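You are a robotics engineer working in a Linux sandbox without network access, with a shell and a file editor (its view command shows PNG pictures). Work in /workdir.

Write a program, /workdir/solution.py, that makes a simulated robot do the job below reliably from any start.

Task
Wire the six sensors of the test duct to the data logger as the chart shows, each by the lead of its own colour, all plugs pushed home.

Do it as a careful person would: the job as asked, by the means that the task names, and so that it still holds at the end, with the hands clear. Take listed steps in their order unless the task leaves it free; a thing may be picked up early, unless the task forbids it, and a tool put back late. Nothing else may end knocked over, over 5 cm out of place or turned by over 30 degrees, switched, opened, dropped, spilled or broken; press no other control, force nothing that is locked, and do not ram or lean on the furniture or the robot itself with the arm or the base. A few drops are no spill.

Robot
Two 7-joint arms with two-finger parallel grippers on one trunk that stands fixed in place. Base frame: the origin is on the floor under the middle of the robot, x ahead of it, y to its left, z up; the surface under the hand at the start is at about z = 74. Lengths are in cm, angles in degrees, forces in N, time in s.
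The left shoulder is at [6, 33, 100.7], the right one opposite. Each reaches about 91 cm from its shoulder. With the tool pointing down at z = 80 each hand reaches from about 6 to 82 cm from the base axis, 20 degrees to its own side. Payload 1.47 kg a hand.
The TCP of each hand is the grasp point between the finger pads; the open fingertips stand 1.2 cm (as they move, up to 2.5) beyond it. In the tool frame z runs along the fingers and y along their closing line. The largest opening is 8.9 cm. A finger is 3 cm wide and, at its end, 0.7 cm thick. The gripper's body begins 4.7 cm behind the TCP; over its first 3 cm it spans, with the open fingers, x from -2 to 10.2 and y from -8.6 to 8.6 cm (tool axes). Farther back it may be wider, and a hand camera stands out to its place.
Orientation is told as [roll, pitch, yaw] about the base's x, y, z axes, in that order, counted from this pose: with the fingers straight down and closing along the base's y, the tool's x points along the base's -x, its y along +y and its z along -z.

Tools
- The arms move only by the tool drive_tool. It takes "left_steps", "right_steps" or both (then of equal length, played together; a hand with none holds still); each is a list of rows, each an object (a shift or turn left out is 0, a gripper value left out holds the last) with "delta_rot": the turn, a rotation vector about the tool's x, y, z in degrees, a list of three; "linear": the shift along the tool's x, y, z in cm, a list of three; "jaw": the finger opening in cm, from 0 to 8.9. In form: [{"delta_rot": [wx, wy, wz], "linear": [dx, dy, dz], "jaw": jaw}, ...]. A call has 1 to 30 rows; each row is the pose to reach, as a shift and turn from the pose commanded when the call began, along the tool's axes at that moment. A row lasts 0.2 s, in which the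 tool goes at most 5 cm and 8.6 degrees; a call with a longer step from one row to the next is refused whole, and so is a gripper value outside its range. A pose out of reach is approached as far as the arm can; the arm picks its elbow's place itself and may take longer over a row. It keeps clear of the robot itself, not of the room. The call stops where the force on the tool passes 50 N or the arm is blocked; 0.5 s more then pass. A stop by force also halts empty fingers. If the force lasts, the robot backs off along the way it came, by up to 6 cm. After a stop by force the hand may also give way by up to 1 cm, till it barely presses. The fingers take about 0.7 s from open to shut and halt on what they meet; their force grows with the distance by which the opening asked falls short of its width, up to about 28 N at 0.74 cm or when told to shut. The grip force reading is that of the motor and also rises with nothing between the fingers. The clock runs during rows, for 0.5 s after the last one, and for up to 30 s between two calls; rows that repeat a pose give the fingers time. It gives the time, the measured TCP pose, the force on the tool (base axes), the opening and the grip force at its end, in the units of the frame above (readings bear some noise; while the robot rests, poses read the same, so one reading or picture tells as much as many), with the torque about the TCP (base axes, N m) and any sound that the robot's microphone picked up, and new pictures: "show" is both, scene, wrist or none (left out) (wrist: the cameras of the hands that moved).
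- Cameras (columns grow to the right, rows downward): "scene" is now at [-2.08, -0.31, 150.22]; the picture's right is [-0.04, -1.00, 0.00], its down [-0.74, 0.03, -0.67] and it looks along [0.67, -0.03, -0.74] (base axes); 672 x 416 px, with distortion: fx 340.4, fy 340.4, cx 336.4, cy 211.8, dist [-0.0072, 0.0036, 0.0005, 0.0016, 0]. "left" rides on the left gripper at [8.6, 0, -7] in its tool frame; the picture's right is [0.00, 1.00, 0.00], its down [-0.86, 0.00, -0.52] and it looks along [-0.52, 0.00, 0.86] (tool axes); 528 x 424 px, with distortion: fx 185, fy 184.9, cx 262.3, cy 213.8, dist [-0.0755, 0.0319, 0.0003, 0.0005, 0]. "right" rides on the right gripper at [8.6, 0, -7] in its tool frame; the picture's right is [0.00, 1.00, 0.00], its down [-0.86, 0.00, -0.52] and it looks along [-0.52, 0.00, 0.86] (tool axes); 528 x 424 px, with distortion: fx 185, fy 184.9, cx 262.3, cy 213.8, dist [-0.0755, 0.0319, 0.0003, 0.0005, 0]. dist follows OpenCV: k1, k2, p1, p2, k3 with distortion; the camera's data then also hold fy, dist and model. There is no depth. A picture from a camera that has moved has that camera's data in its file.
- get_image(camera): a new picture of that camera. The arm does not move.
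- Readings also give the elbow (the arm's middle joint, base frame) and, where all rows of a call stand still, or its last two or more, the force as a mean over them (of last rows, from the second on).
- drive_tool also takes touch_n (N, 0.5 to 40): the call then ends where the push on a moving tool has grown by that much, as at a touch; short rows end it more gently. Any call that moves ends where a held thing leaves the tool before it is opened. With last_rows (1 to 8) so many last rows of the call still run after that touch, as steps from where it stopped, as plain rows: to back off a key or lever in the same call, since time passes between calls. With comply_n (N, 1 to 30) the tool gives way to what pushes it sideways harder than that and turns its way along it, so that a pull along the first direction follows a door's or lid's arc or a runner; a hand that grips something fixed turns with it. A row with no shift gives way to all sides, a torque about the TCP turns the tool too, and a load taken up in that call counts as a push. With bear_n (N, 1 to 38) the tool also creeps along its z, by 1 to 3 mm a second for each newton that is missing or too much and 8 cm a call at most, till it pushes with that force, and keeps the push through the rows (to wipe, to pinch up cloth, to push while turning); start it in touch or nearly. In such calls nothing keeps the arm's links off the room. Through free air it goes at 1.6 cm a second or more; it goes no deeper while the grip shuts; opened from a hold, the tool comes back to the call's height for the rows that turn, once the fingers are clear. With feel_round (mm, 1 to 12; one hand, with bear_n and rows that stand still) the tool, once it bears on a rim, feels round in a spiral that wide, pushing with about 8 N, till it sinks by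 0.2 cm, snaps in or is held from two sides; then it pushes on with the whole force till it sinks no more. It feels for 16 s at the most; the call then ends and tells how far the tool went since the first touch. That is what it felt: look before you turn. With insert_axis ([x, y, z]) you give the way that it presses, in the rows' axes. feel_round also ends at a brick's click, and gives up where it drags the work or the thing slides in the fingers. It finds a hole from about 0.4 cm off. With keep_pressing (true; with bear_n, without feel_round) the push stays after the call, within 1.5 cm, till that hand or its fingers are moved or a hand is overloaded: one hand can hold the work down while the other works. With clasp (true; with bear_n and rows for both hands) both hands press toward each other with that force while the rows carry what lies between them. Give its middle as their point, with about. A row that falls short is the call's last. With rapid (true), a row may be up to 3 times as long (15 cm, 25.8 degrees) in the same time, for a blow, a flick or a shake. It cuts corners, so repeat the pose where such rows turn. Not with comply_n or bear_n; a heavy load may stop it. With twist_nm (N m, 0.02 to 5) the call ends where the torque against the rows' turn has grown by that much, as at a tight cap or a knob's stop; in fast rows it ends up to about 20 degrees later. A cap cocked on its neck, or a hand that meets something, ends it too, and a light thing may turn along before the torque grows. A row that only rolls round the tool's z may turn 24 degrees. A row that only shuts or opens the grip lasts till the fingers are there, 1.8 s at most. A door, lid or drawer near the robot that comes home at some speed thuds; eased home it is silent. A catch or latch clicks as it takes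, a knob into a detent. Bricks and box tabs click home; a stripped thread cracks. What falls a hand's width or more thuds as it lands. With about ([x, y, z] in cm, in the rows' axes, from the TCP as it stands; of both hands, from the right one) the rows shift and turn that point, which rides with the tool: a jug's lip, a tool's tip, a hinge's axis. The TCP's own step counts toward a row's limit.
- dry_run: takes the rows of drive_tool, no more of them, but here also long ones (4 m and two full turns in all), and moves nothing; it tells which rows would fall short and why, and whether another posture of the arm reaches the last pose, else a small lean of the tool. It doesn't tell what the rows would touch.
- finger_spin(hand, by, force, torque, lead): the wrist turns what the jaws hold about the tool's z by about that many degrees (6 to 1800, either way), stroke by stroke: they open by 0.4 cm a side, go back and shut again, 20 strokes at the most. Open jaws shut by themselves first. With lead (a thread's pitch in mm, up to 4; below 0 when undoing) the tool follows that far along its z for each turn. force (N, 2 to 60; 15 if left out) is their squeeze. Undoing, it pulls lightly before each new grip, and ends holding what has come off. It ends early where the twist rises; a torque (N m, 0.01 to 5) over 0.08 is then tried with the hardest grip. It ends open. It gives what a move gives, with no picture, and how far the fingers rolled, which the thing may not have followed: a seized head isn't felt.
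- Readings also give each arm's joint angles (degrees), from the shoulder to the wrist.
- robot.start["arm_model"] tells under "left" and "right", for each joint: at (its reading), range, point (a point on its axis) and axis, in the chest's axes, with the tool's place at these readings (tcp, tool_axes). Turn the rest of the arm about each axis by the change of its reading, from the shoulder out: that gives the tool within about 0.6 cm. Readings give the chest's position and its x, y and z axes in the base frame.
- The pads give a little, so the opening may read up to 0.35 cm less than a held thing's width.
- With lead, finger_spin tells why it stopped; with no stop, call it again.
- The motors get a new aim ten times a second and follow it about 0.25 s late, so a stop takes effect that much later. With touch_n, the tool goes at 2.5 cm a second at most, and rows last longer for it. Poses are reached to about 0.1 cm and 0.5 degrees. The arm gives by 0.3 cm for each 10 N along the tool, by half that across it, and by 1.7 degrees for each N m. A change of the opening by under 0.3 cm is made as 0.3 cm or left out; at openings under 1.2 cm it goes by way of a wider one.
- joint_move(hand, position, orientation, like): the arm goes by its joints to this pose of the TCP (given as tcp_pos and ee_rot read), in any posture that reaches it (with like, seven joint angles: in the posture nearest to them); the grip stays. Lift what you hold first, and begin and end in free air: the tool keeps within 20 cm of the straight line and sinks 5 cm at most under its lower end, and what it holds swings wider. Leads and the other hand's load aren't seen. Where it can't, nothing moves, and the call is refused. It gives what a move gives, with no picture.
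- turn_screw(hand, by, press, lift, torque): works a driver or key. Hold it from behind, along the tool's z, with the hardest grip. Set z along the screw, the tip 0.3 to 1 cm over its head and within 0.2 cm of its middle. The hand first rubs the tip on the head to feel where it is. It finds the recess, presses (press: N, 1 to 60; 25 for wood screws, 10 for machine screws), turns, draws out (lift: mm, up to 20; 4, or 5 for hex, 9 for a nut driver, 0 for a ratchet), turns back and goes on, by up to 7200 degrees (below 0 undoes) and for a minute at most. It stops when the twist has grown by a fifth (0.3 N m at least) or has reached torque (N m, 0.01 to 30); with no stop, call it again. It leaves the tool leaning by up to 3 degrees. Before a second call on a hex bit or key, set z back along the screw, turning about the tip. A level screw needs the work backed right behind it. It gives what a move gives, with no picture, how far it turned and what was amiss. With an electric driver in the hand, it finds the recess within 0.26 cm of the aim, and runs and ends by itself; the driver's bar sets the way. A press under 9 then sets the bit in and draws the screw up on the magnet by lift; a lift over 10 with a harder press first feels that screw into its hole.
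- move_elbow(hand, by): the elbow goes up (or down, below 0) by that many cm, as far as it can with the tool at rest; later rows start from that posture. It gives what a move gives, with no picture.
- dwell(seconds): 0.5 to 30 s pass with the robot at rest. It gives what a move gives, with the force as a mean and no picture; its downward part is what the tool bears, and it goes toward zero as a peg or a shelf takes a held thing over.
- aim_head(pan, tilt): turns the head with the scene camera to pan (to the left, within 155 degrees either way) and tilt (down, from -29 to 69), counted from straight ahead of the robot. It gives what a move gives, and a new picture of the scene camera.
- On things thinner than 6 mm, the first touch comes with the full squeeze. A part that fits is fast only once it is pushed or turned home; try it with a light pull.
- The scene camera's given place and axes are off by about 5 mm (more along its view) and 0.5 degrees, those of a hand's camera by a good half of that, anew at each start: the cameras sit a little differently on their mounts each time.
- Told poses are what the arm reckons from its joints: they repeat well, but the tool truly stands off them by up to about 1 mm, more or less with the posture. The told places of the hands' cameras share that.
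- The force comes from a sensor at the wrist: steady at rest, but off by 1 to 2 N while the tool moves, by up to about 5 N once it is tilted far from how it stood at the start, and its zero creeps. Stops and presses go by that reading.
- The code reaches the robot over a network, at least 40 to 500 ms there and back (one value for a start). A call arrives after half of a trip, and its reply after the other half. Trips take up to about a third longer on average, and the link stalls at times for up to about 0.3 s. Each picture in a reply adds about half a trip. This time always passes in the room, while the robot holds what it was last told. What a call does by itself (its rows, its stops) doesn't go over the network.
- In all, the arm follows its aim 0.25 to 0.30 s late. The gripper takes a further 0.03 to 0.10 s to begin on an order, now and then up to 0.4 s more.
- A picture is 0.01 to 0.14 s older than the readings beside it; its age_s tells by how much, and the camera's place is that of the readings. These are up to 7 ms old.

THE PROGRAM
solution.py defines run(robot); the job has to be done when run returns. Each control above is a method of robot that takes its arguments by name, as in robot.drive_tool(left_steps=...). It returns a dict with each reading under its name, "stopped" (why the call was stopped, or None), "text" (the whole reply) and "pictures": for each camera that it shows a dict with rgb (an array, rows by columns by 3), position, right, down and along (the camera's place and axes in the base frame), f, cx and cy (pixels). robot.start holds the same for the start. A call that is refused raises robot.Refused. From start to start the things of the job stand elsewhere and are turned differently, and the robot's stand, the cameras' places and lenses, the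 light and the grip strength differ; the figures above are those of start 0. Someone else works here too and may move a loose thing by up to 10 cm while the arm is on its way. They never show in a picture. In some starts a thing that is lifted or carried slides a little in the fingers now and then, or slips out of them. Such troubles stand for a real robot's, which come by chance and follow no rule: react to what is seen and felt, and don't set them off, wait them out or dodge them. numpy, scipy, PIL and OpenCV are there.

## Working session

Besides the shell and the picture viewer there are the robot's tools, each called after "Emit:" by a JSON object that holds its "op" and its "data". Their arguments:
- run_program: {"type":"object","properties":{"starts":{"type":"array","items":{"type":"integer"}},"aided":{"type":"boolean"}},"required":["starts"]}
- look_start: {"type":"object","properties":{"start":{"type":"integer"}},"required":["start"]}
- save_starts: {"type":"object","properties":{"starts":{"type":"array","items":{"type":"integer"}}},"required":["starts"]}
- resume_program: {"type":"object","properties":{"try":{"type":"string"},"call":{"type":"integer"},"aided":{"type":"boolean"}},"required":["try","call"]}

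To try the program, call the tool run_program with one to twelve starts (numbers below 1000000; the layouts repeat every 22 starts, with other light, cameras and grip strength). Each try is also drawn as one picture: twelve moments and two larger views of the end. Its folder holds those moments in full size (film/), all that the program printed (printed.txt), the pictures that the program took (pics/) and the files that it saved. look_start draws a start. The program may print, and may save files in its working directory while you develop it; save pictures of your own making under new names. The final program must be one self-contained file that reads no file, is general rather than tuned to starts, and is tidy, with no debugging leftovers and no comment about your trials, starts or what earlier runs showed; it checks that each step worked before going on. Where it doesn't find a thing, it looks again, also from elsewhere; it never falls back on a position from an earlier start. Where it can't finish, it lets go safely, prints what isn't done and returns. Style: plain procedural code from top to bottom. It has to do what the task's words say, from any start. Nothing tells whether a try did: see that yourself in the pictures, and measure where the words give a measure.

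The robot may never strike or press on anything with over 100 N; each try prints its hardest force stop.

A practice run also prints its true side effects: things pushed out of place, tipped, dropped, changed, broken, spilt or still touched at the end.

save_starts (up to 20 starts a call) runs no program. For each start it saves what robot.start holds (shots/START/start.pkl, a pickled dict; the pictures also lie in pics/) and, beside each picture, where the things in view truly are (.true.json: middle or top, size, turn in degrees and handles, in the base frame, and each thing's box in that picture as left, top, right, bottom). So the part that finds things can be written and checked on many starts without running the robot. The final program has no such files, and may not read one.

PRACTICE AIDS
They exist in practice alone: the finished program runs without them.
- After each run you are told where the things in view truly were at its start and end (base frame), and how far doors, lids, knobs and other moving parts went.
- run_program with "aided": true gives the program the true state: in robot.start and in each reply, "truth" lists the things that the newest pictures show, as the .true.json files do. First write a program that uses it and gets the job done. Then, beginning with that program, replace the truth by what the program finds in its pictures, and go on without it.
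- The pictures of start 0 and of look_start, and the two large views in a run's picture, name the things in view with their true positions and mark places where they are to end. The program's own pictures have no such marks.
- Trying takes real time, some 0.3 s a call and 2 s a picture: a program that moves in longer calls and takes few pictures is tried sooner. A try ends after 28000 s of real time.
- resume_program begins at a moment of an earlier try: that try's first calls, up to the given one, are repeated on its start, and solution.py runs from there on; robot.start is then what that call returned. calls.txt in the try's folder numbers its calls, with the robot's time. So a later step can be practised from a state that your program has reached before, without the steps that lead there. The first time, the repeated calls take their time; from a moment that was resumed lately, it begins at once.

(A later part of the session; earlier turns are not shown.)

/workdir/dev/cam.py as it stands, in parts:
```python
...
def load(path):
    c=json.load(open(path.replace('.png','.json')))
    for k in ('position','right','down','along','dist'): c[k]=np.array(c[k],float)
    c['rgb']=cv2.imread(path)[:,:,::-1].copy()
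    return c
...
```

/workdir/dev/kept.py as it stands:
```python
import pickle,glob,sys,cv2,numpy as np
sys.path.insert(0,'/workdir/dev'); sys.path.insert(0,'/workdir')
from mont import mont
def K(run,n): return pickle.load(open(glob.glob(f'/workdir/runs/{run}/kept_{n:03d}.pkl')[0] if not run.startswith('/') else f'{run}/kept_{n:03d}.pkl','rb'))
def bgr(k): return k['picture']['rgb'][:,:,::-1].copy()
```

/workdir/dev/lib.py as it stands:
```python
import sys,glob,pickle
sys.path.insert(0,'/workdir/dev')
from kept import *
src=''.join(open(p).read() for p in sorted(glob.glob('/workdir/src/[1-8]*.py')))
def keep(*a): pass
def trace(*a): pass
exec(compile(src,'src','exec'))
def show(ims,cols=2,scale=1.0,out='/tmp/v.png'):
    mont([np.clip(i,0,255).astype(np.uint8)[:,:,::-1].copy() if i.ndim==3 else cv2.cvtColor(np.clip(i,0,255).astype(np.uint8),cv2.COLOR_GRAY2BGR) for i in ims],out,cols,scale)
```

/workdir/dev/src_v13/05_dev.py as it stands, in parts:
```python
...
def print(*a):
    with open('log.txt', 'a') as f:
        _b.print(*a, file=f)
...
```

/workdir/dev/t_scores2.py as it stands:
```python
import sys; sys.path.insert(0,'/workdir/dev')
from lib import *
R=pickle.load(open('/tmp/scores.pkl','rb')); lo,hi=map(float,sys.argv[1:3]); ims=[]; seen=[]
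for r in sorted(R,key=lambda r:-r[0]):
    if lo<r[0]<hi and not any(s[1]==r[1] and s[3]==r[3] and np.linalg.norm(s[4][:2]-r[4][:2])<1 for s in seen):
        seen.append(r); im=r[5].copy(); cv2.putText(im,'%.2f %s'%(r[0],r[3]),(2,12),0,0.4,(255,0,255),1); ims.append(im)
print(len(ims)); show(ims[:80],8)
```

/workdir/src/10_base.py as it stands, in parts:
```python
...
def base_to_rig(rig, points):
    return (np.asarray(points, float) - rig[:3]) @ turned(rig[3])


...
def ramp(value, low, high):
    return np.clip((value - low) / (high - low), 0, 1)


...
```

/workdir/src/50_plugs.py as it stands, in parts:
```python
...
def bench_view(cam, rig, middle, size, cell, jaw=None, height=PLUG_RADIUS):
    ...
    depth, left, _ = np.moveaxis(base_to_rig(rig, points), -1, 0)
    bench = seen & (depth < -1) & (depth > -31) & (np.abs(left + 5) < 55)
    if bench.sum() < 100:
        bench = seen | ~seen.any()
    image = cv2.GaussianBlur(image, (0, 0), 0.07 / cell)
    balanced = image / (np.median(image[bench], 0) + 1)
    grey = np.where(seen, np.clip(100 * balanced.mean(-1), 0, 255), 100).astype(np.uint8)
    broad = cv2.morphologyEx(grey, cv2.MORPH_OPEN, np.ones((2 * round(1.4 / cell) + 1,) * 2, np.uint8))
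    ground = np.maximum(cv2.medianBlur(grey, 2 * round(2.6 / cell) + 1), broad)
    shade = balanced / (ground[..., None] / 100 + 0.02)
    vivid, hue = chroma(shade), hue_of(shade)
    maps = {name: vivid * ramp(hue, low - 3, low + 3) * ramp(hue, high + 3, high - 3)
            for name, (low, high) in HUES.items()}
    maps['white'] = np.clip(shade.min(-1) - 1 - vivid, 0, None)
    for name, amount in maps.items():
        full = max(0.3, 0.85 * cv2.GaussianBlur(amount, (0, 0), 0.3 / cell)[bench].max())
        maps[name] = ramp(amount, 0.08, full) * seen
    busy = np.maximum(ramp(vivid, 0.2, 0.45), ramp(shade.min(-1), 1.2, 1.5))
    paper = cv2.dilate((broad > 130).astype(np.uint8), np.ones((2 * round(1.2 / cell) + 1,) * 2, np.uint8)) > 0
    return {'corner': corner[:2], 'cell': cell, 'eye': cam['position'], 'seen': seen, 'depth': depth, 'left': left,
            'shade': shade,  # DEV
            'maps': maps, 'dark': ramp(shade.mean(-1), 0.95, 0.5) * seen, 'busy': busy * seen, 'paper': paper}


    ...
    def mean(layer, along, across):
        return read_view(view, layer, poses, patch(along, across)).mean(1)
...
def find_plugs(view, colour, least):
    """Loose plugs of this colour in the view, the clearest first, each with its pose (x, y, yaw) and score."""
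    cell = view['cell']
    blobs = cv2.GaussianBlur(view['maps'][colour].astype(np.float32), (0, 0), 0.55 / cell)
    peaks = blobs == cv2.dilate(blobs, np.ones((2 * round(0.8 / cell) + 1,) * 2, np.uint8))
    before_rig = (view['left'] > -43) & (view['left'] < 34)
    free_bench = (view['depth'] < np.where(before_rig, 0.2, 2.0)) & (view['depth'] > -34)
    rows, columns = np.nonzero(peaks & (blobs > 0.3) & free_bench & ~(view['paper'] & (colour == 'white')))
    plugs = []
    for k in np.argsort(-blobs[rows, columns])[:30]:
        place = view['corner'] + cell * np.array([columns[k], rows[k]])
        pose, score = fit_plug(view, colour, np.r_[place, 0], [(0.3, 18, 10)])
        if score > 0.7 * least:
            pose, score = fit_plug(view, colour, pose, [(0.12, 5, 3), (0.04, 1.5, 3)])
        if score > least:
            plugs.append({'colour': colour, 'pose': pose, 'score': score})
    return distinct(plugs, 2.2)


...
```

View /tmp/v.png

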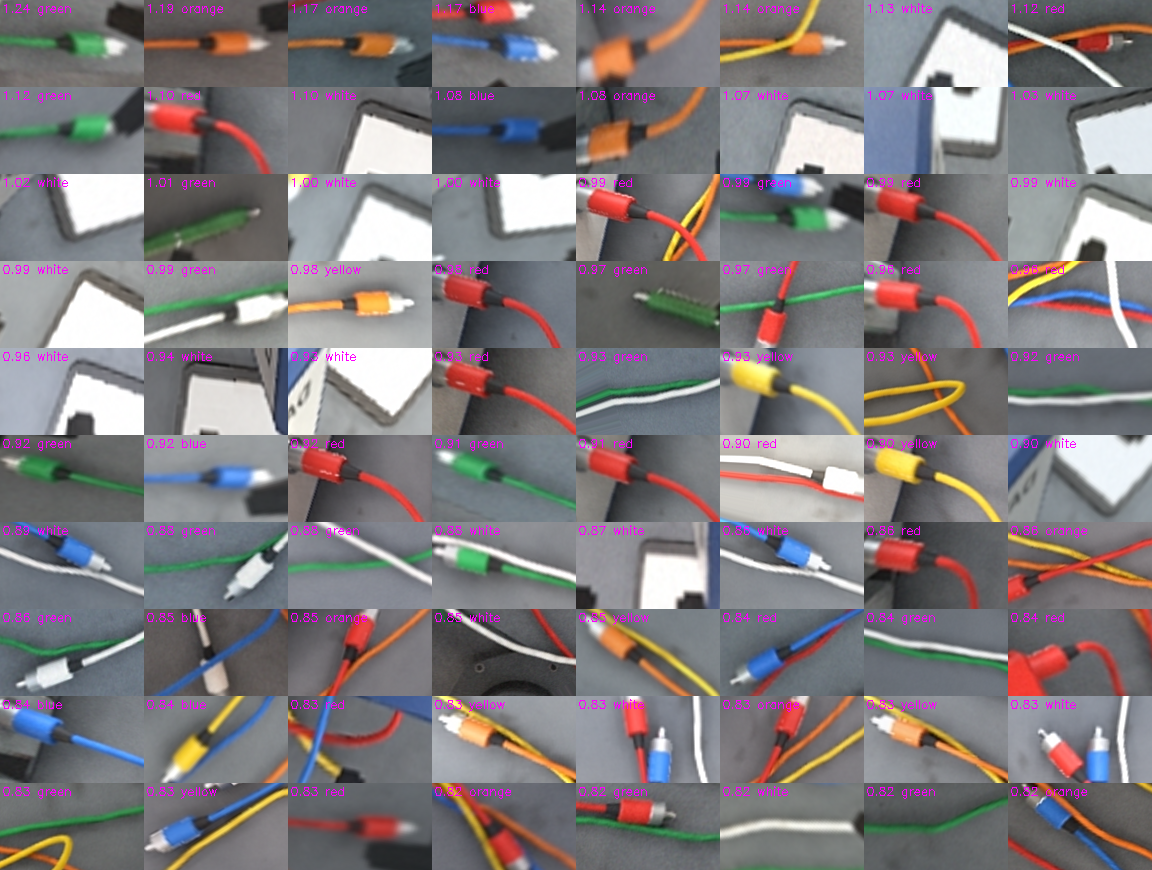

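```bash
cd /workdir; python3 - <<'E'
import sys; sys.path.insert(0,'/workdir/dev')
from lib import *
R=pickle.load(open('/tmp/scores0.pkl','rb')); rigs={}; out=set()
for r in R:
    if r[1] not in rigs: rigs[r[1]]=K(r[1],11)['world']['rig']['left']
    d=base_to_rig(rigs[r[1]],np.r_[r[4][:2],74])
    if (d[1]>33 or d[1]<-43) and d[0]>-7 and r[0]>0.85: out.add((r[3],round(d[0]),round(d[1]),r[0]>1.4))
print(sorted(out))
E
```

```text
[('blue', -6, -47, True), ('green', 0, -56, False), ('green', 1, -56, False), ('orange', -7, -51, True), ('orange', -7, -45, True), ('orange', -5, 34, True), ('white', -2, 40, False), ('white', -2, 47, False), ('white', -1, 40, False), ('white', -1, 41, False), ('white', 1, 40, False), ('yellow', -7, 42, True), ('yellow', -6, -44, True), ('yellow', -2, -48, True), ('yellow', -2, -46, True), ('yellow', -1, -44, True), ('yellow', -1, -43, True)]
```

```bash
cd /workdir; cat dev/t_scene.py | head -40; python3 - <<'E'
def sub(path, old, new):
    t=open(path).read(); assert t.count(old)==1,(path,old[:50],t.count(old)); open(path,'w').write(t.replace(old,new))
sub('src/50_plugs.py',"round(1.2 / cell)","round(2.6 / cell)")
sub('src/50_plugs.py',"""    rows, columns = np.nonzero(peaks & (blobs > 0.3) & free_bench & ~(view['paper'] & (colour == 'white')))""",
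"""    rows, columns = np.nonzero(peaks & (blobs > 0.3) & free_bench & (before_rig | ~view['paper'] | (colour != 'white')))""")
sub('src/50_plugs.py',"""'dark': ramp(shade.mean(-1), 0.95, 0.5) * seen,""","""'dark': ramp(shade.mean(-1), 0.95, 0.5) * ramp(vivid, 0.55, 0.25) * seen,
           """)
E
python3 dev/t_scores.py; python3 dev/t_scores2.py 0.72 1.25
```

```text
import sys; sys.path.insert(0,'/workdir/dev')
from lib import *
import time
np.set_printoptions(suppress=True,precision=2,linewidth=150)
cals=pickle.load(open('/workdir/dev/cals006.pkl','rb'))
ims=[]
def draw(view,plugs,k=2):
    im=cv2.resize(np.clip(view['shade']*100*view['seen'][...,None],0,255).astype(np.uint8),None,fx=k,fy=k,interpolation=cv2.INTER_CUBIC)
    for p in plugs:
        c=((p['pose'][:2]-view['corner'])/view['cell']+0.5)*k; d=heading(p['pose'][2])[:2]/view['cell']*k; n=np.array([-d[1],d[0]])
        cv2.polylines(im,[np.int32([c+2.9*d,c+1.1*d+1.1*n,c-2.1*d+1.1*n,c-2.1*d-1.1*n,c+1.1*d-1.1*n])],True,(255,0,255),1)
        cv2.putText(im,'%s%.2f'%(p['colour'][0],p['score']),tuple(np.int32(c+[8,-8])),0,0.4,(0,255,255),1)
    return im
if __name__=='__main__':
  for s in (4,11,14,17):
    r='006_start%d'%s
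    rig=cals[s]['left'][0]; t=time.time()
    view=bench_view(camera(K(r,0)['picture']),rig,rig_to_base(rig,[-15,-5,0]),(44,140),0.2)
    plugs=[p for c in COLOURS for p in find_plugs(view,c,0.55)]
    print(s,round(time.time()-t,2),' | '.join(c[0]+' '+' '.join('%.2f'%p['score'] for p in plugs if p['colour']==c)[:19] for c in COLOURS))
    ims.append(draw(view,plugs,1.3))
  show(ims,4)
570
(array([131,  56,  36,  15,   8,  14,  15,  39,  74, 178, 307, 317, 100]), array([0.7, 0.8, 0.9, 1. , 1.1, 1.2, 1.3, 1.4, 1.5, 1.6, 1.7, 1.8, 1.9,
       2. ]))
162
```

View /tmp/v.png

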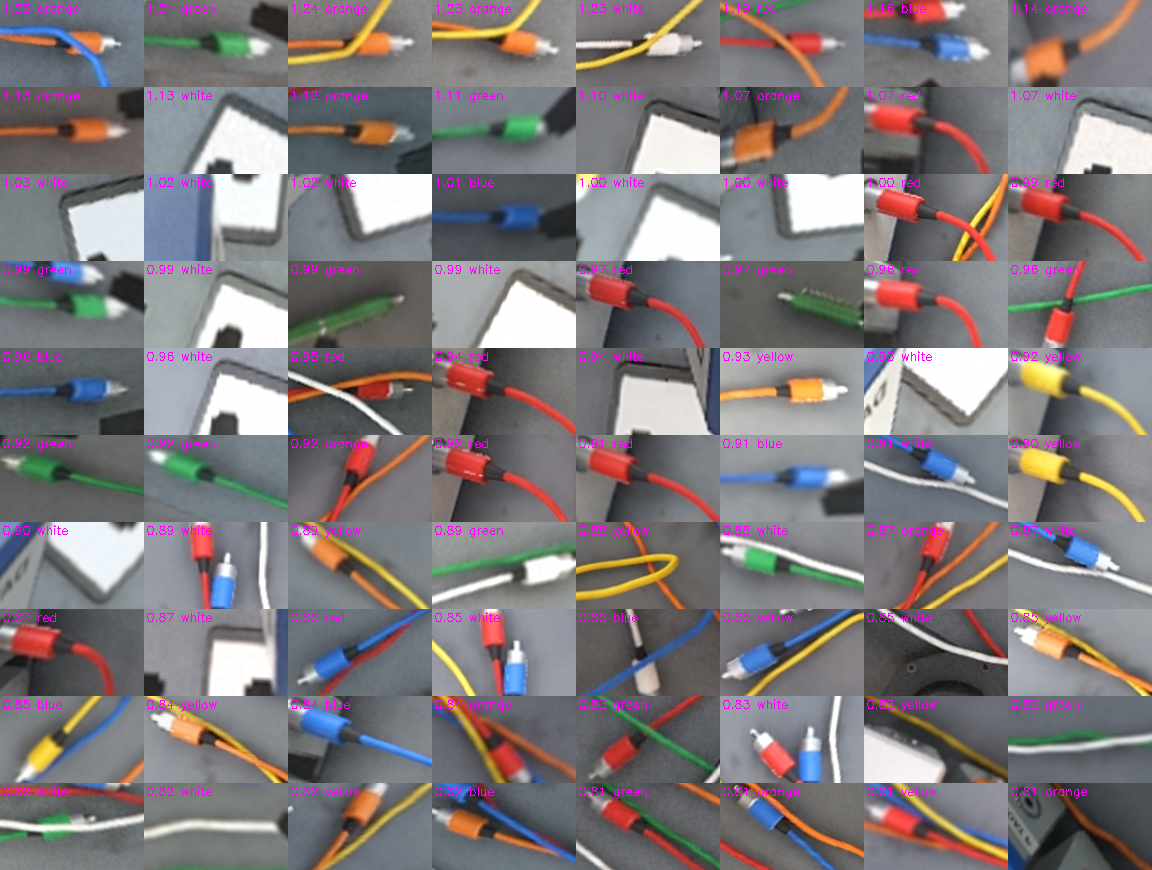

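```bash
cd /workdir && wc -l src/* && cat src/10_base.py src/20_motion.py
```

```text
   23 src/05_dev.py
  119 src/10_base.py
  156 src/20_motion.py
  187 src/30_rig.py
   79 src/40_chart.py
  144 src/50_plugs.py
  246 src/60_grasp.py
  110 src/70_insert.py
   67 src/80_check.py
  135 src/90_run.py
 1266 total
"""Wire six duct sensors to a data logger, each by the lead of its colour, as the chart shows."""
import cv2
import numpy as np
from scipy.optimize import least_squares
from scipy.spatial.transform import Rotation

HANDS = ('left', 'right')
SIDE = {'left': 1, 'right': -1}
UP = np.array([0.0, 0.0, 1.0])
TOOL_DOWN = np.diag([-1.0, 1.0, -1.0])

# The equipment, in cm. The rig's frame has its origin on the bench under the logger's last socket,
# its first axis into the front panels, its second to the left and its third up.
BENCH_Z = 74.0
SOCKET_HEIGHT = 5.0
SOCKET_LEFT = np.r_[4.2 * np.arange(7, -1, -1), -8.9 - 6.0 * np.arange(6)]
CHANNELS = 8
LOGGER_TOP, SENSOR_TOP = 12.0, 10.0
HUES = {'red': (-40, 12), 'orange': (12, 38), 'yellow': (38, 90), 'green': (90, 178), 'blue': (178, 260)}
COLOURS = (*HUES, 'white')
PLUG_RADIUS = 0.74
PIN_TIP = 2.7           # from the middle of the plug's coloured body
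SEATED_DEPTH = 1.0      # of the pin's tip in its socket
PROUD = 0.28            # a plug that seems to stand out this much further may not have snapped in

TRAVEL_HEIGHT = 17.0    # of the TCP over the bench: the fingers clear all the equipment
CARRY_HEIGHT = 11.5     # a held plug clears those that are plugged in
JAW = 2.1               # the opening that goes round a plug
DRAG_LIMIT = 10         # N: more than this means that a cord has caught on something
ELBOW_OUT = [-99, 60, 107, 99, -58, 100, -98]       # a parked arm's joints: all the bench is in easy reach


# ---------------------------------------------------------------- geometry and cameras

def heading(yaw):
    return np.array([np.cos(np.radians(yaw)), np.sin(np.radians(yaw)), 0.0])


def turned(yaw):
    return Rotation.from_euler('z', yaw, degrees=True).as_matrix()


def wrap(angle):
    return (angle + 180.0) % 360.0 - 180.0


def tool_axes(pose):
    """A pose is [x, y, z, yaw, lean, pitch]: the tool is pitched, then leant about its heading."""
    return Rotation.from_euler('ZXY', pose[3:6], degrees=True).as_matrix() @ TOOL_DOWN


def rig_to_base(rig, points):
    """A rig is [x, y, z, yaw] of its frame."""
    return np.asarray(points, float) @ turned(rig[3]).T + rig[:3]


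def base_to_rig(rig, points):
    return (np.asarray(points, float) - rig[:3]) @ turned(rig[3])


def camera(picture, mount=np.zeros(6)):
    """The picture's camera, corrected for how it really sits on its mount."""
    axes = np.column_stack([picture['right'], picture['down'], picture['along']])
    return {'rgb': picture['rgb'], 'position': picture['position'] + axes @ mount[:3],
            'axes': axes @ Rotation.from_rotvec(mount[3:], degrees=True).as_matrix(),
            'f': (picture['f'], picture.get('fy', picture['f'])), 'centre': (picture['cx'], picture['cy']),
            'dist': picture.get('dist', np.zeros(5))}


def project(cam, points):
    """Pixel of each point; far outside the picture for a point that isn't in front of the camera."""
    q = (np.asarray(points, float) - cam['position']) @ cam['axes']
    depth = np.maximum(q[..., 2], 1e-3)
    x, y = np.clip(q[..., 0] / depth, -3, 3), np.clip(q[..., 1] / depth, -3, 3)
    k1, k2, p1, p2, k3 = cam['dist']
    r2 = x * x + y * y
    gain = 1 + r2 * (k1 + r2 * (k2 + r2 * k3))
    u = cam['f'][0] * (x * gain + 2 * p1 * x * y + p2 * (r2 + 2 * x * x)) + cam['centre'][0]
    v = cam['f'][1] * (y * gain + p1 * (r2 + 2 * y * y) + 2 * p2 * x * y) + cam['centre'][1]
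    return np.where(((q[..., 2] > 0.5) & (r2 < 6))[..., None], np.stack([u, v], -1), -1000.0)


def in_picture(cam, pixels, margin=2):
    rows, columns = cam['rgb'].shape[:2]
    u, v = pixels[..., 0], pixels[..., 1]
    return (u > margin) & (u < columns - 1 - margin) & (v > margin) & (v < rows - 1 - margin)


def sample(image, pixels):
    """The image's values at these pixels, interpolated."""
    table = pixels.reshape(-1, pixels.shape[-2], 2).astype(np.float32)
    values = cv2.remap(image.astype(np.float32), table, None, cv2.INTER_LINEAR, borderMode=cv2.BORDER_REPLICATE)
    return values.reshape(pixels.shape[:-1] + image.shape[2:])


def plane_points(corner, across, down, width, height, cell):
    columns, rows = np.meshgrid(np.arange(round(width / cell) + 1), np.arange(round(height / cell) + 1))
    return corner + cell * (columns[..., None] * np.asarray(across) + rows[..., None] * np.asarray(down))


def rectify(cam, points):
    """What the camera shows at a grid of points, and where it shows anything."""
    pixels = project(cam, points).astype(np.float32)
    image = cv2.remap(cam['rgb'].astype(np.float32), pixels[..., 0], pixels[..., 1], cv2.INTER_CUBIC,
                      borderMode=cv2.BORDER_REPLICATE)
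    return np.clip(image, 0, 255), in_picture(cam, pixels)


def chroma(rgb):
    return rgb.max(-1) - rgb.min(-1)


def ramp(value, low, high):
    return np.clip((value - low) / (high - low), 0, 1)


def hue_of(rgb):
    red, green, blue = np.moveaxis(rgb, -1, 0)
    return (np.degrees(np.arctan2(np.sqrt(3) * (green - blue), 2 * red - green - blue)) + 70) % 360 - 70


# ---------------------------------------------------------------- moving the arms

def measured(world, hand):
    """The tool's place and axes as last read."""
    reply = world['reply']
    axes = Rotation.from_euler('xyz', reply[hand + '_ee_rot'], degrees=True).as_matrix() @ TOOL_DOWN
    return np.array(reply[hand + '_tcp_pos'], float), axes


def adopt_measured(world, hand):
    """Take the measured pose as the commanded one, keeping count of whole turns."""
    place, axes = measured(world, hand)
    angles = Rotation.from_matrix(axes @ TOOL_DOWN).as_euler('ZXY', degrees=True)
    before = world['pose'][hand][3]
    angles[0] = before + wrap(angles[0] - before)
    world['pose'][hand] = np.r_[place, angles]


def force(world, hand):
    return np.array(world['reply'][hand + '_ft_force'], float)


def pose_error(world, hand, pose):
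    place, axes = measured(world, hand)
    turn = np.degrees(Rotation.from_matrix(axes.T @ tool_axes(pose)).magnitude())
    return np.linalg.norm(place - pose[:3]), turn


def subdivide(start, waypoints, step, turn):
    poses = []
    for goal in waypoints:
        angle = np.linalg.norm(goal[3:] - start[3:])
        count = max(1, int(np.ceil(max(np.linalg.norm(goal[:3] - start[:3]) / step, angle / turn) - 1e-6)))
        poses += [start + (goal - start) * k / count for k in range(1, count + 1)]
        start = goal
    return poses


def as_rows(start, poses, jaw=None):
    axes = tool_axes(start)
    rows = []
    for pose in poses:
        row = {'linear': (axes.T @ (pose[:3] - start[:3])).tolist(),
               'delta_rot': Rotation.from_matrix(axes.T @ tool_axes(pose)).as_rotvec(degrees=True).tolist()}
        if jaw is not None:
            row['jaw'] = float(jaw)
        rows.append(row)
    return rows


def drive(robot, world, paths, step=4.5, turn=7.8, jaw=None, rest=0, show=None, **options):
    """Lead each hand through its waypoints; rest adds rows at the last one. Tells why it stopped, or None."""
    poses = {hand: subdivide(world['pose'][hand], [np.array(p, float) for p in path], step, turn)
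             for hand, path in paths.items()}
    count = max(len(p) for p in poses.values()) + rest
    poses = {hand: p + p[-1:] * (count - len(p)) for hand, p in poses.items()}
    first = 0
    while first < count:
        last = min(count, first + 30)
        while any(abs(q[3] - world['pose'][hand][3]) > 160 for hand, p in poses.items() for q in p[first:last]):
            last -= 1
        call = {hand + '_steps': as_rows(world['pose'][hand], p[first:last], jaw) for hand, p in poses.items()}
        if show and last == count:
            call['show'] = show
        world['reply'] = robot.drive_tool(**call, **options)
        for hand, p in poses.items():
            world['pose'][hand] = p[last - 1].copy()
            if world['reply']['stopped']:
                adopt_measured(world, hand)
        trace(world, poses, last)  # DEV
        if world['reply']['stopped']:
            return world['reply']['stopped']
        first = last
    return None


def move(robot, world, paths, exact=False, **options):
    """A drive through free air; exact adds a second one for what the first has missed."""
    stopped = drive(robot, world, paths, **options)
    for hand in paths:
        adopt_measured(world, hand)
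    for hand, path in paths.items():
        off, turn = pose_error(world, hand, np.array(path[-1], float))
        if not stopped and (off > 3 or turn > 8):
            stopped = 'the arm fell short'
        elif not stopped and exact and (off > 0.06 or turn > 0.5):
            stopped = move(robot, world, {hand: path[-1:]})
    return stopped


def in_reach(robot, world, hand, waypoints):
    start = world['pose'][hand]
    poses = subdivide(start, waypoints, 30, 60)
    return 'every row is in reach' in robot.dry_run(**{hand + '_steps': as_rows(start, poses)})['text']


def set_jaw(robot, world, hand, jaw):
    """Open or shut the fingers in place and tell the opening that results."""
    drive(robot, world, {hand: [world['pose'][hand]]}, jaw=jaw, rest=1)
    return world['reply'][hand + '_gripper_width']


def shifted(pose, shift):
    return np.r_[pose[:3] + shift, pose[3:]]


def backed(pose, distance):
    """The pose drawn back along the fingers."""
    return shifted(pose, -distance * tool_axes(pose)[:, 2])


def at_height(pose, z):
    return np.r_[pose[:2], z, pose[3:]]


def rig_pose(rig, depth, left, height, yaw=0.0, pitch=0.0):
    return np.r_[rig_to_base(rig, [depth, left, height]), rig[3] + yaw, 0.0, pitch]


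def rise(robot, world, hand):
    """Draw the hand back along its fingers to the travelling height."""
    pose = world['pose'][hand]
    climb = BENCH_Z + TRAVEL_HEIGHT - pose[2]
    if climb > 0.5:
        move(robot, world, {hand: [backed(pose, climb / -tool_axes(pose)[2, 2])]})


def park(robot, world, hands):
    """Up, then out to the side, where the arms hide nothing of the bench from the head."""
    poses = {hand: np.array([48, 60 * SIDE[hand], BENCH_Z + 28, 75 * SIDE[hand], 0, 0]) for hand in hands}
    for hand in hands:
        rise(robot, world, hand)
    move(robot, world, {hand: [poses[hand]] for hand in hands})
    for hand in hands:
        if np.abs(np.array(world['reply'][hand + '_joint angles']) - ELBOW_OUT).max() > 20:
            try:
                world['reply'] = robot.joint_move(hand=hand, position=poses[hand][:3].tolist(),
                                                  orientation=[0, 0, float(poses[hand][3])], like=ELBOW_OUT)
                world['pose'][hand] = poses[hand]
                adopt_measured(world, hand)
                print('  posture', hand, world['reply'][hand + '_joint angles'], world['reply']['stopped'])  # DEV
            except robot.Refused as refusal:
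                print(f'The {hand} arm keeps its posture: {refusal}')


def look(robot, world, name):
    """The newest picture of this camera; a new one if the last reply brought none."""
    picture = world['reply'].get('pictures', {}).get(name)
    if picture is None:
        picture = robot.get_image(camera=name)['pictures'][name]
    if name in HANDS:
        picture['tool'] = measured(world, name)
    keep(world, name, picture)  # DEV
    return picture
```

```bash
cd /workdir && cat src/50_plugs.py
```

```text
# ---------------------------------------------------------------- finding the plugs

def bench_view(cam, rig, middle, size, cell, jaw=None, height=PLUG_RADIUS):
    """A level map of what the camera shows around middle: each lead colour, dark spots, and what is in sight."""
    corner = np.array([middle[0] - size[0] / 2, middle[1] - size[1] / 2, rig[2] + height])
    points = plane_points(corner, [1, 0, 0], [0, 1, 0], size[0], size[1], cell)
    image, seen = rectify(cam, points)
    if jaw is not None:
        seen &= ~hidden_by_hand(cam, points, jaw)
    depth, left, _ = np.moveaxis(base_to_rig(rig, points), -1, 0)
    bench = seen & (depth < -1) & (depth > -31) & (np.abs(left + 5) < 55)
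    if bench.sum() < 100:
        bench = seen | ~seen.any()
    image = cv2.GaussianBlur(image, (0, 0), 0.07 / cell)
    balanced = image / (np.median(image[bench], 0) + 1)
    grey = np.where(seen, np.clip(100 * balanced.mean(-1), 0, 255), 100).astype(np.uint8)
    broad = cv2.morphologyEx(grey, cv2.MORPH_OPEN, np.ones((2 * round(1.4 / cell) + 1,) * 2, np.uint8))
    ground = np.maximum(cv2.medianBlur(grey, 2 * round(2.6 / cell) + 1), broad)
    shade = balanced / (ground[..., None] / 100 + 0.02)
    vivid, hue = chroma(shade), hue_of(shade)
    maps = {name: vivid * ramp(hue, low - 3, low + 3) * ramp(hue, high + 3, high - 3)
            for name, (low, high) in HUES.items()}
    maps['white'] = np.clip(shade.min(-1) - 1 - vivid, 0, None)
    for name, amount in maps.items():
        full = max(0.3, 0.85 * cv2.GaussianBlur(amount, (0, 0), 0.3 / cell)[bench].max())
        maps[name] = ramp(amount, 0.08, full) * seen
    busy = np.maximum(ramp(vivid, 0.2, 0.45), ramp(shade.min(-1), 1.2, 1.5))
    paper = cv2.dilate((broad > 130).astype(np.uint8), np.ones((2 * round(2.6 / cell) + 1,) * 2, np.uint8)) > 0
    return {'corner': corner[:2], 'cell': cell, 'eye': cam['position'], 'seen': seen, 'depth': depth, 'left': left,
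            'shade': shade,  # DEV
            'maps': maps, 'dark': ramp(shade.mean(-1), 0.95, 0.5) * ramp(vivid, 0.55, 0.25) * seen,
            'busy': busy * seen, 'paper': paper}


def read_view(view, layer, poses, spots):
    """A map's values at spots (along, across) of a plug in each of these poses (x, y, yaw)."""
    poses = np.atleast_2d(poses)
    cos, sin = np.cos(np.radians(poses[:, 2:])), np.sin(np.radians(poses[:, 2:]))
    places = np.stack([poses[:, :1] + cos * spots[:, 0] - sin * spots[:, 1],
                       poses[:, 1:2] + sin * spots[:, 0] + cos * spots[:, 1]], -1)
    return sample(layer, (places - view['corner']) / view['cell'])


def patch(along, across, step=0.2):
    """Spots that fill a box (along: from, to) and its mirror image (across: from, to) about a plug's axis."""
    rows, columns = (np.linspace(low, high, max(1, round((high - low) / step) + 1)) for low, high in (along, across))
    return np.array([[row, side * column] for row in rows for column in columns for side in (1, -1)])


def plug_scores(view, colour, poses):
    """How well a coloured body, a dark boot and the start of a cord fit at these poses of the body's middle."""
    def mean(layer, along, across):
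        return read_view(view, layer, poses, patch(along, across)).mean(1)
    tint = view['maps'][colour]
    body = mean(tint, (-1.0, 1.0), (0.1, 0.65)) - 0.7 * mean(tint, (-1.0, 1.0), (0.9, 1.5))
    ends = mean(tint, (-2.0, -1.3), (0.1, 0.7)) + (colour != 'white') * mean(tint, (1.3, 1.9), (0.1, 0.7))
    beyond = mean(tint, (3.0, 4.2), (0.0, 0.4))
    boot = mean(view['dark'], (-1.95, -1.25), (0.0, 0.25)) - 0.5 * mean(view['dark'], (-1.95, -1.25), (0.6, 1.0))
    cord = mean(tint, (-3.4, -2.4), (0.05, 0.1)) - mean(tint, (-3.4, -2.4), (0.5, 0.9))
    collar = mean(view['maps']['white'], (1.3, 2.3), (0.0, 0.25))
    return body - 0.45 * ends - 0.3 * beyond + 0.6 * boot + 0.35 * cord + 0.25 * collar


def fit_plug(view, colour, pose, spans):
    """The best pose near this one, sought in ever finer steps (cm, degrees), and its score."""
    for shift, turn, turns in spans:
        steps = np.arange(-2, 3) * shift
        poses = pose + np.stack(np.meshgrid(steps, steps, np.arange(-turns, turns + 1) * turn), -1).reshape(-1, 3)
        scores = plug_scores(view, colour, poses)
        pose = poses[scores.argmax()]
    return np.r_[pose[:2], wrap(pose[2])], float(scores.max())


def distinct(plugs, apart):
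    """The clearest of each group of sightings that show one and the same plug."""
    plugs = sorted(plugs, key=lambda plug: -plug['score'])
    boots = [plug['pose'][:2] - 1.6 * heading(plug['pose'][2])[:2] for plug in plugs]
    return [plug for k, plug in enumerate(plugs)
            if all(other['colour'] != plug['colour'] or np.linalg.norm(boots[k] - boot) > apart
                   for other, boot in zip(plugs[:k], boots))]


def find_plugs(view, colour, least):
    """Loose plugs of this colour in the view, the clearest first, each with its pose (x, y, yaw) and score."""
    cell = view['cell']
    blobs = cv2.GaussianBlur(view['maps'][colour].astype(np.float32), (0, 0), 0.55 / cell)
    peaks = blobs == cv2.dilate(blobs, np.ones((2 * round(0.8 / cell) + 1,) * 2, np.uint8))
    before_rig = (view['left'] > -43) & (view['left'] < 34)
    free_bench = (view['depth'] < np.where(before_rig, 0.2, 2.0)) & (view['depth'] > -34)
    rows, columns = np.nonzero(peaks & (blobs > 0.3) & free_bench & (before_rig | ~view['paper'] | (colour != 'white')))
    plugs = []
    for k in np.argsort(-blobs[rows, columns])[:30]:
        place = view['corner'] + cell * np.array([columns[k], rows[k]])
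        pose, score = fit_plug(view, colour, np.r_[place, 0], [(0.3, 18, 10)])
        if score > 0.7 * least:
            pose, score = fit_plug(view, colour, pose, [(0.12, 5, 3), (0.04, 1.5, 3)])
        if score > least:
            plugs.append({'colour': colour, 'pose': pose, 'score': score})
    return distinct(plugs, 2.2)


def trace_cord(view, plug):
    """Poses along the plug's cord, a centimetre apart, as far as it can be followed."""
    pose = plug['pose'] - np.r_[3.5 * heading(plug['pose'][2])[:2], 0]
    poses = []
    for _ in range(22):
        options = pose + np.array([[0, 0, turn] for turn in range(-35, 36, 5)])
        fits = read_view(view, view['maps'][plug['colour']], options, patch((-2.6, -0.4), (0.0, 0.2))).mean(1)
        if fits.max() < 0.15:
            break
        pose = options[fits.argmax()]
        pose = pose - np.r_[heading(pose[2])[:2], 0]
        poses.append(pose)
    return poses


def loose_in_view(world, view, colours, least):
    """The plugs of these colours in the view, but for those that sit in their sockets."""
    rig, eye = world['rig']['left'], view['eye']
    plugs = [plug for colour in colours for plug in find_plugs(view, colour, least)]
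    for end in world['ends']:
        place = rig_to_base(rig, [SEATED_DEPTH - PIN_TIP, SOCKET_LEFT[end['socket']], SOCKET_HEIGHT])
        image = eye + (place - eye) * (eye[2] - rig[2] - PLUG_RADIUS) / (eye[2] - place[2])
        plugs = [plug for plug in plugs if not (end['done'] and plug['colour'] == end['colour']
                                                and np.linalg.norm(plug['pose'][:2] - image[:2]) < 2.2)]
    return plugs


def locate(robot, world, hand, plug, radius):
    """The plug as the hand's camera shows it within radius of where it was seen, or None; and the view."""
    cam, near = camera(look(robot, world, hand), world['mount'][hand]), plug['pose'][:2]
    view = bench_view(cam, world['rig'][hand], near, (2 * radius + 16,) * 2, 0.1, JAW)
    plugs = [other for other in loose_in_view(world, view, [plug['colour']], 1.2)
             if np.linalg.norm(other['pose'][:2] - near) < radius]
    print('  locate', plug['colour'], [(p['pose'].round(2).tolist(), round(p['score'], 2)) for p in plugs])  # DEV
    return max(plugs, key=lambda other: other['score'], default=None), view


def clutter(view, colour):
    """A map of the other leads, in which what is out of sight counts a little as well."""
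    others = np.max([layer for name, layer in view['maps'].items() if name != colour], 0)
    return np.maximum(ramp(others, 0.2, 0.6), 0.05 * ~view['seen'])
```

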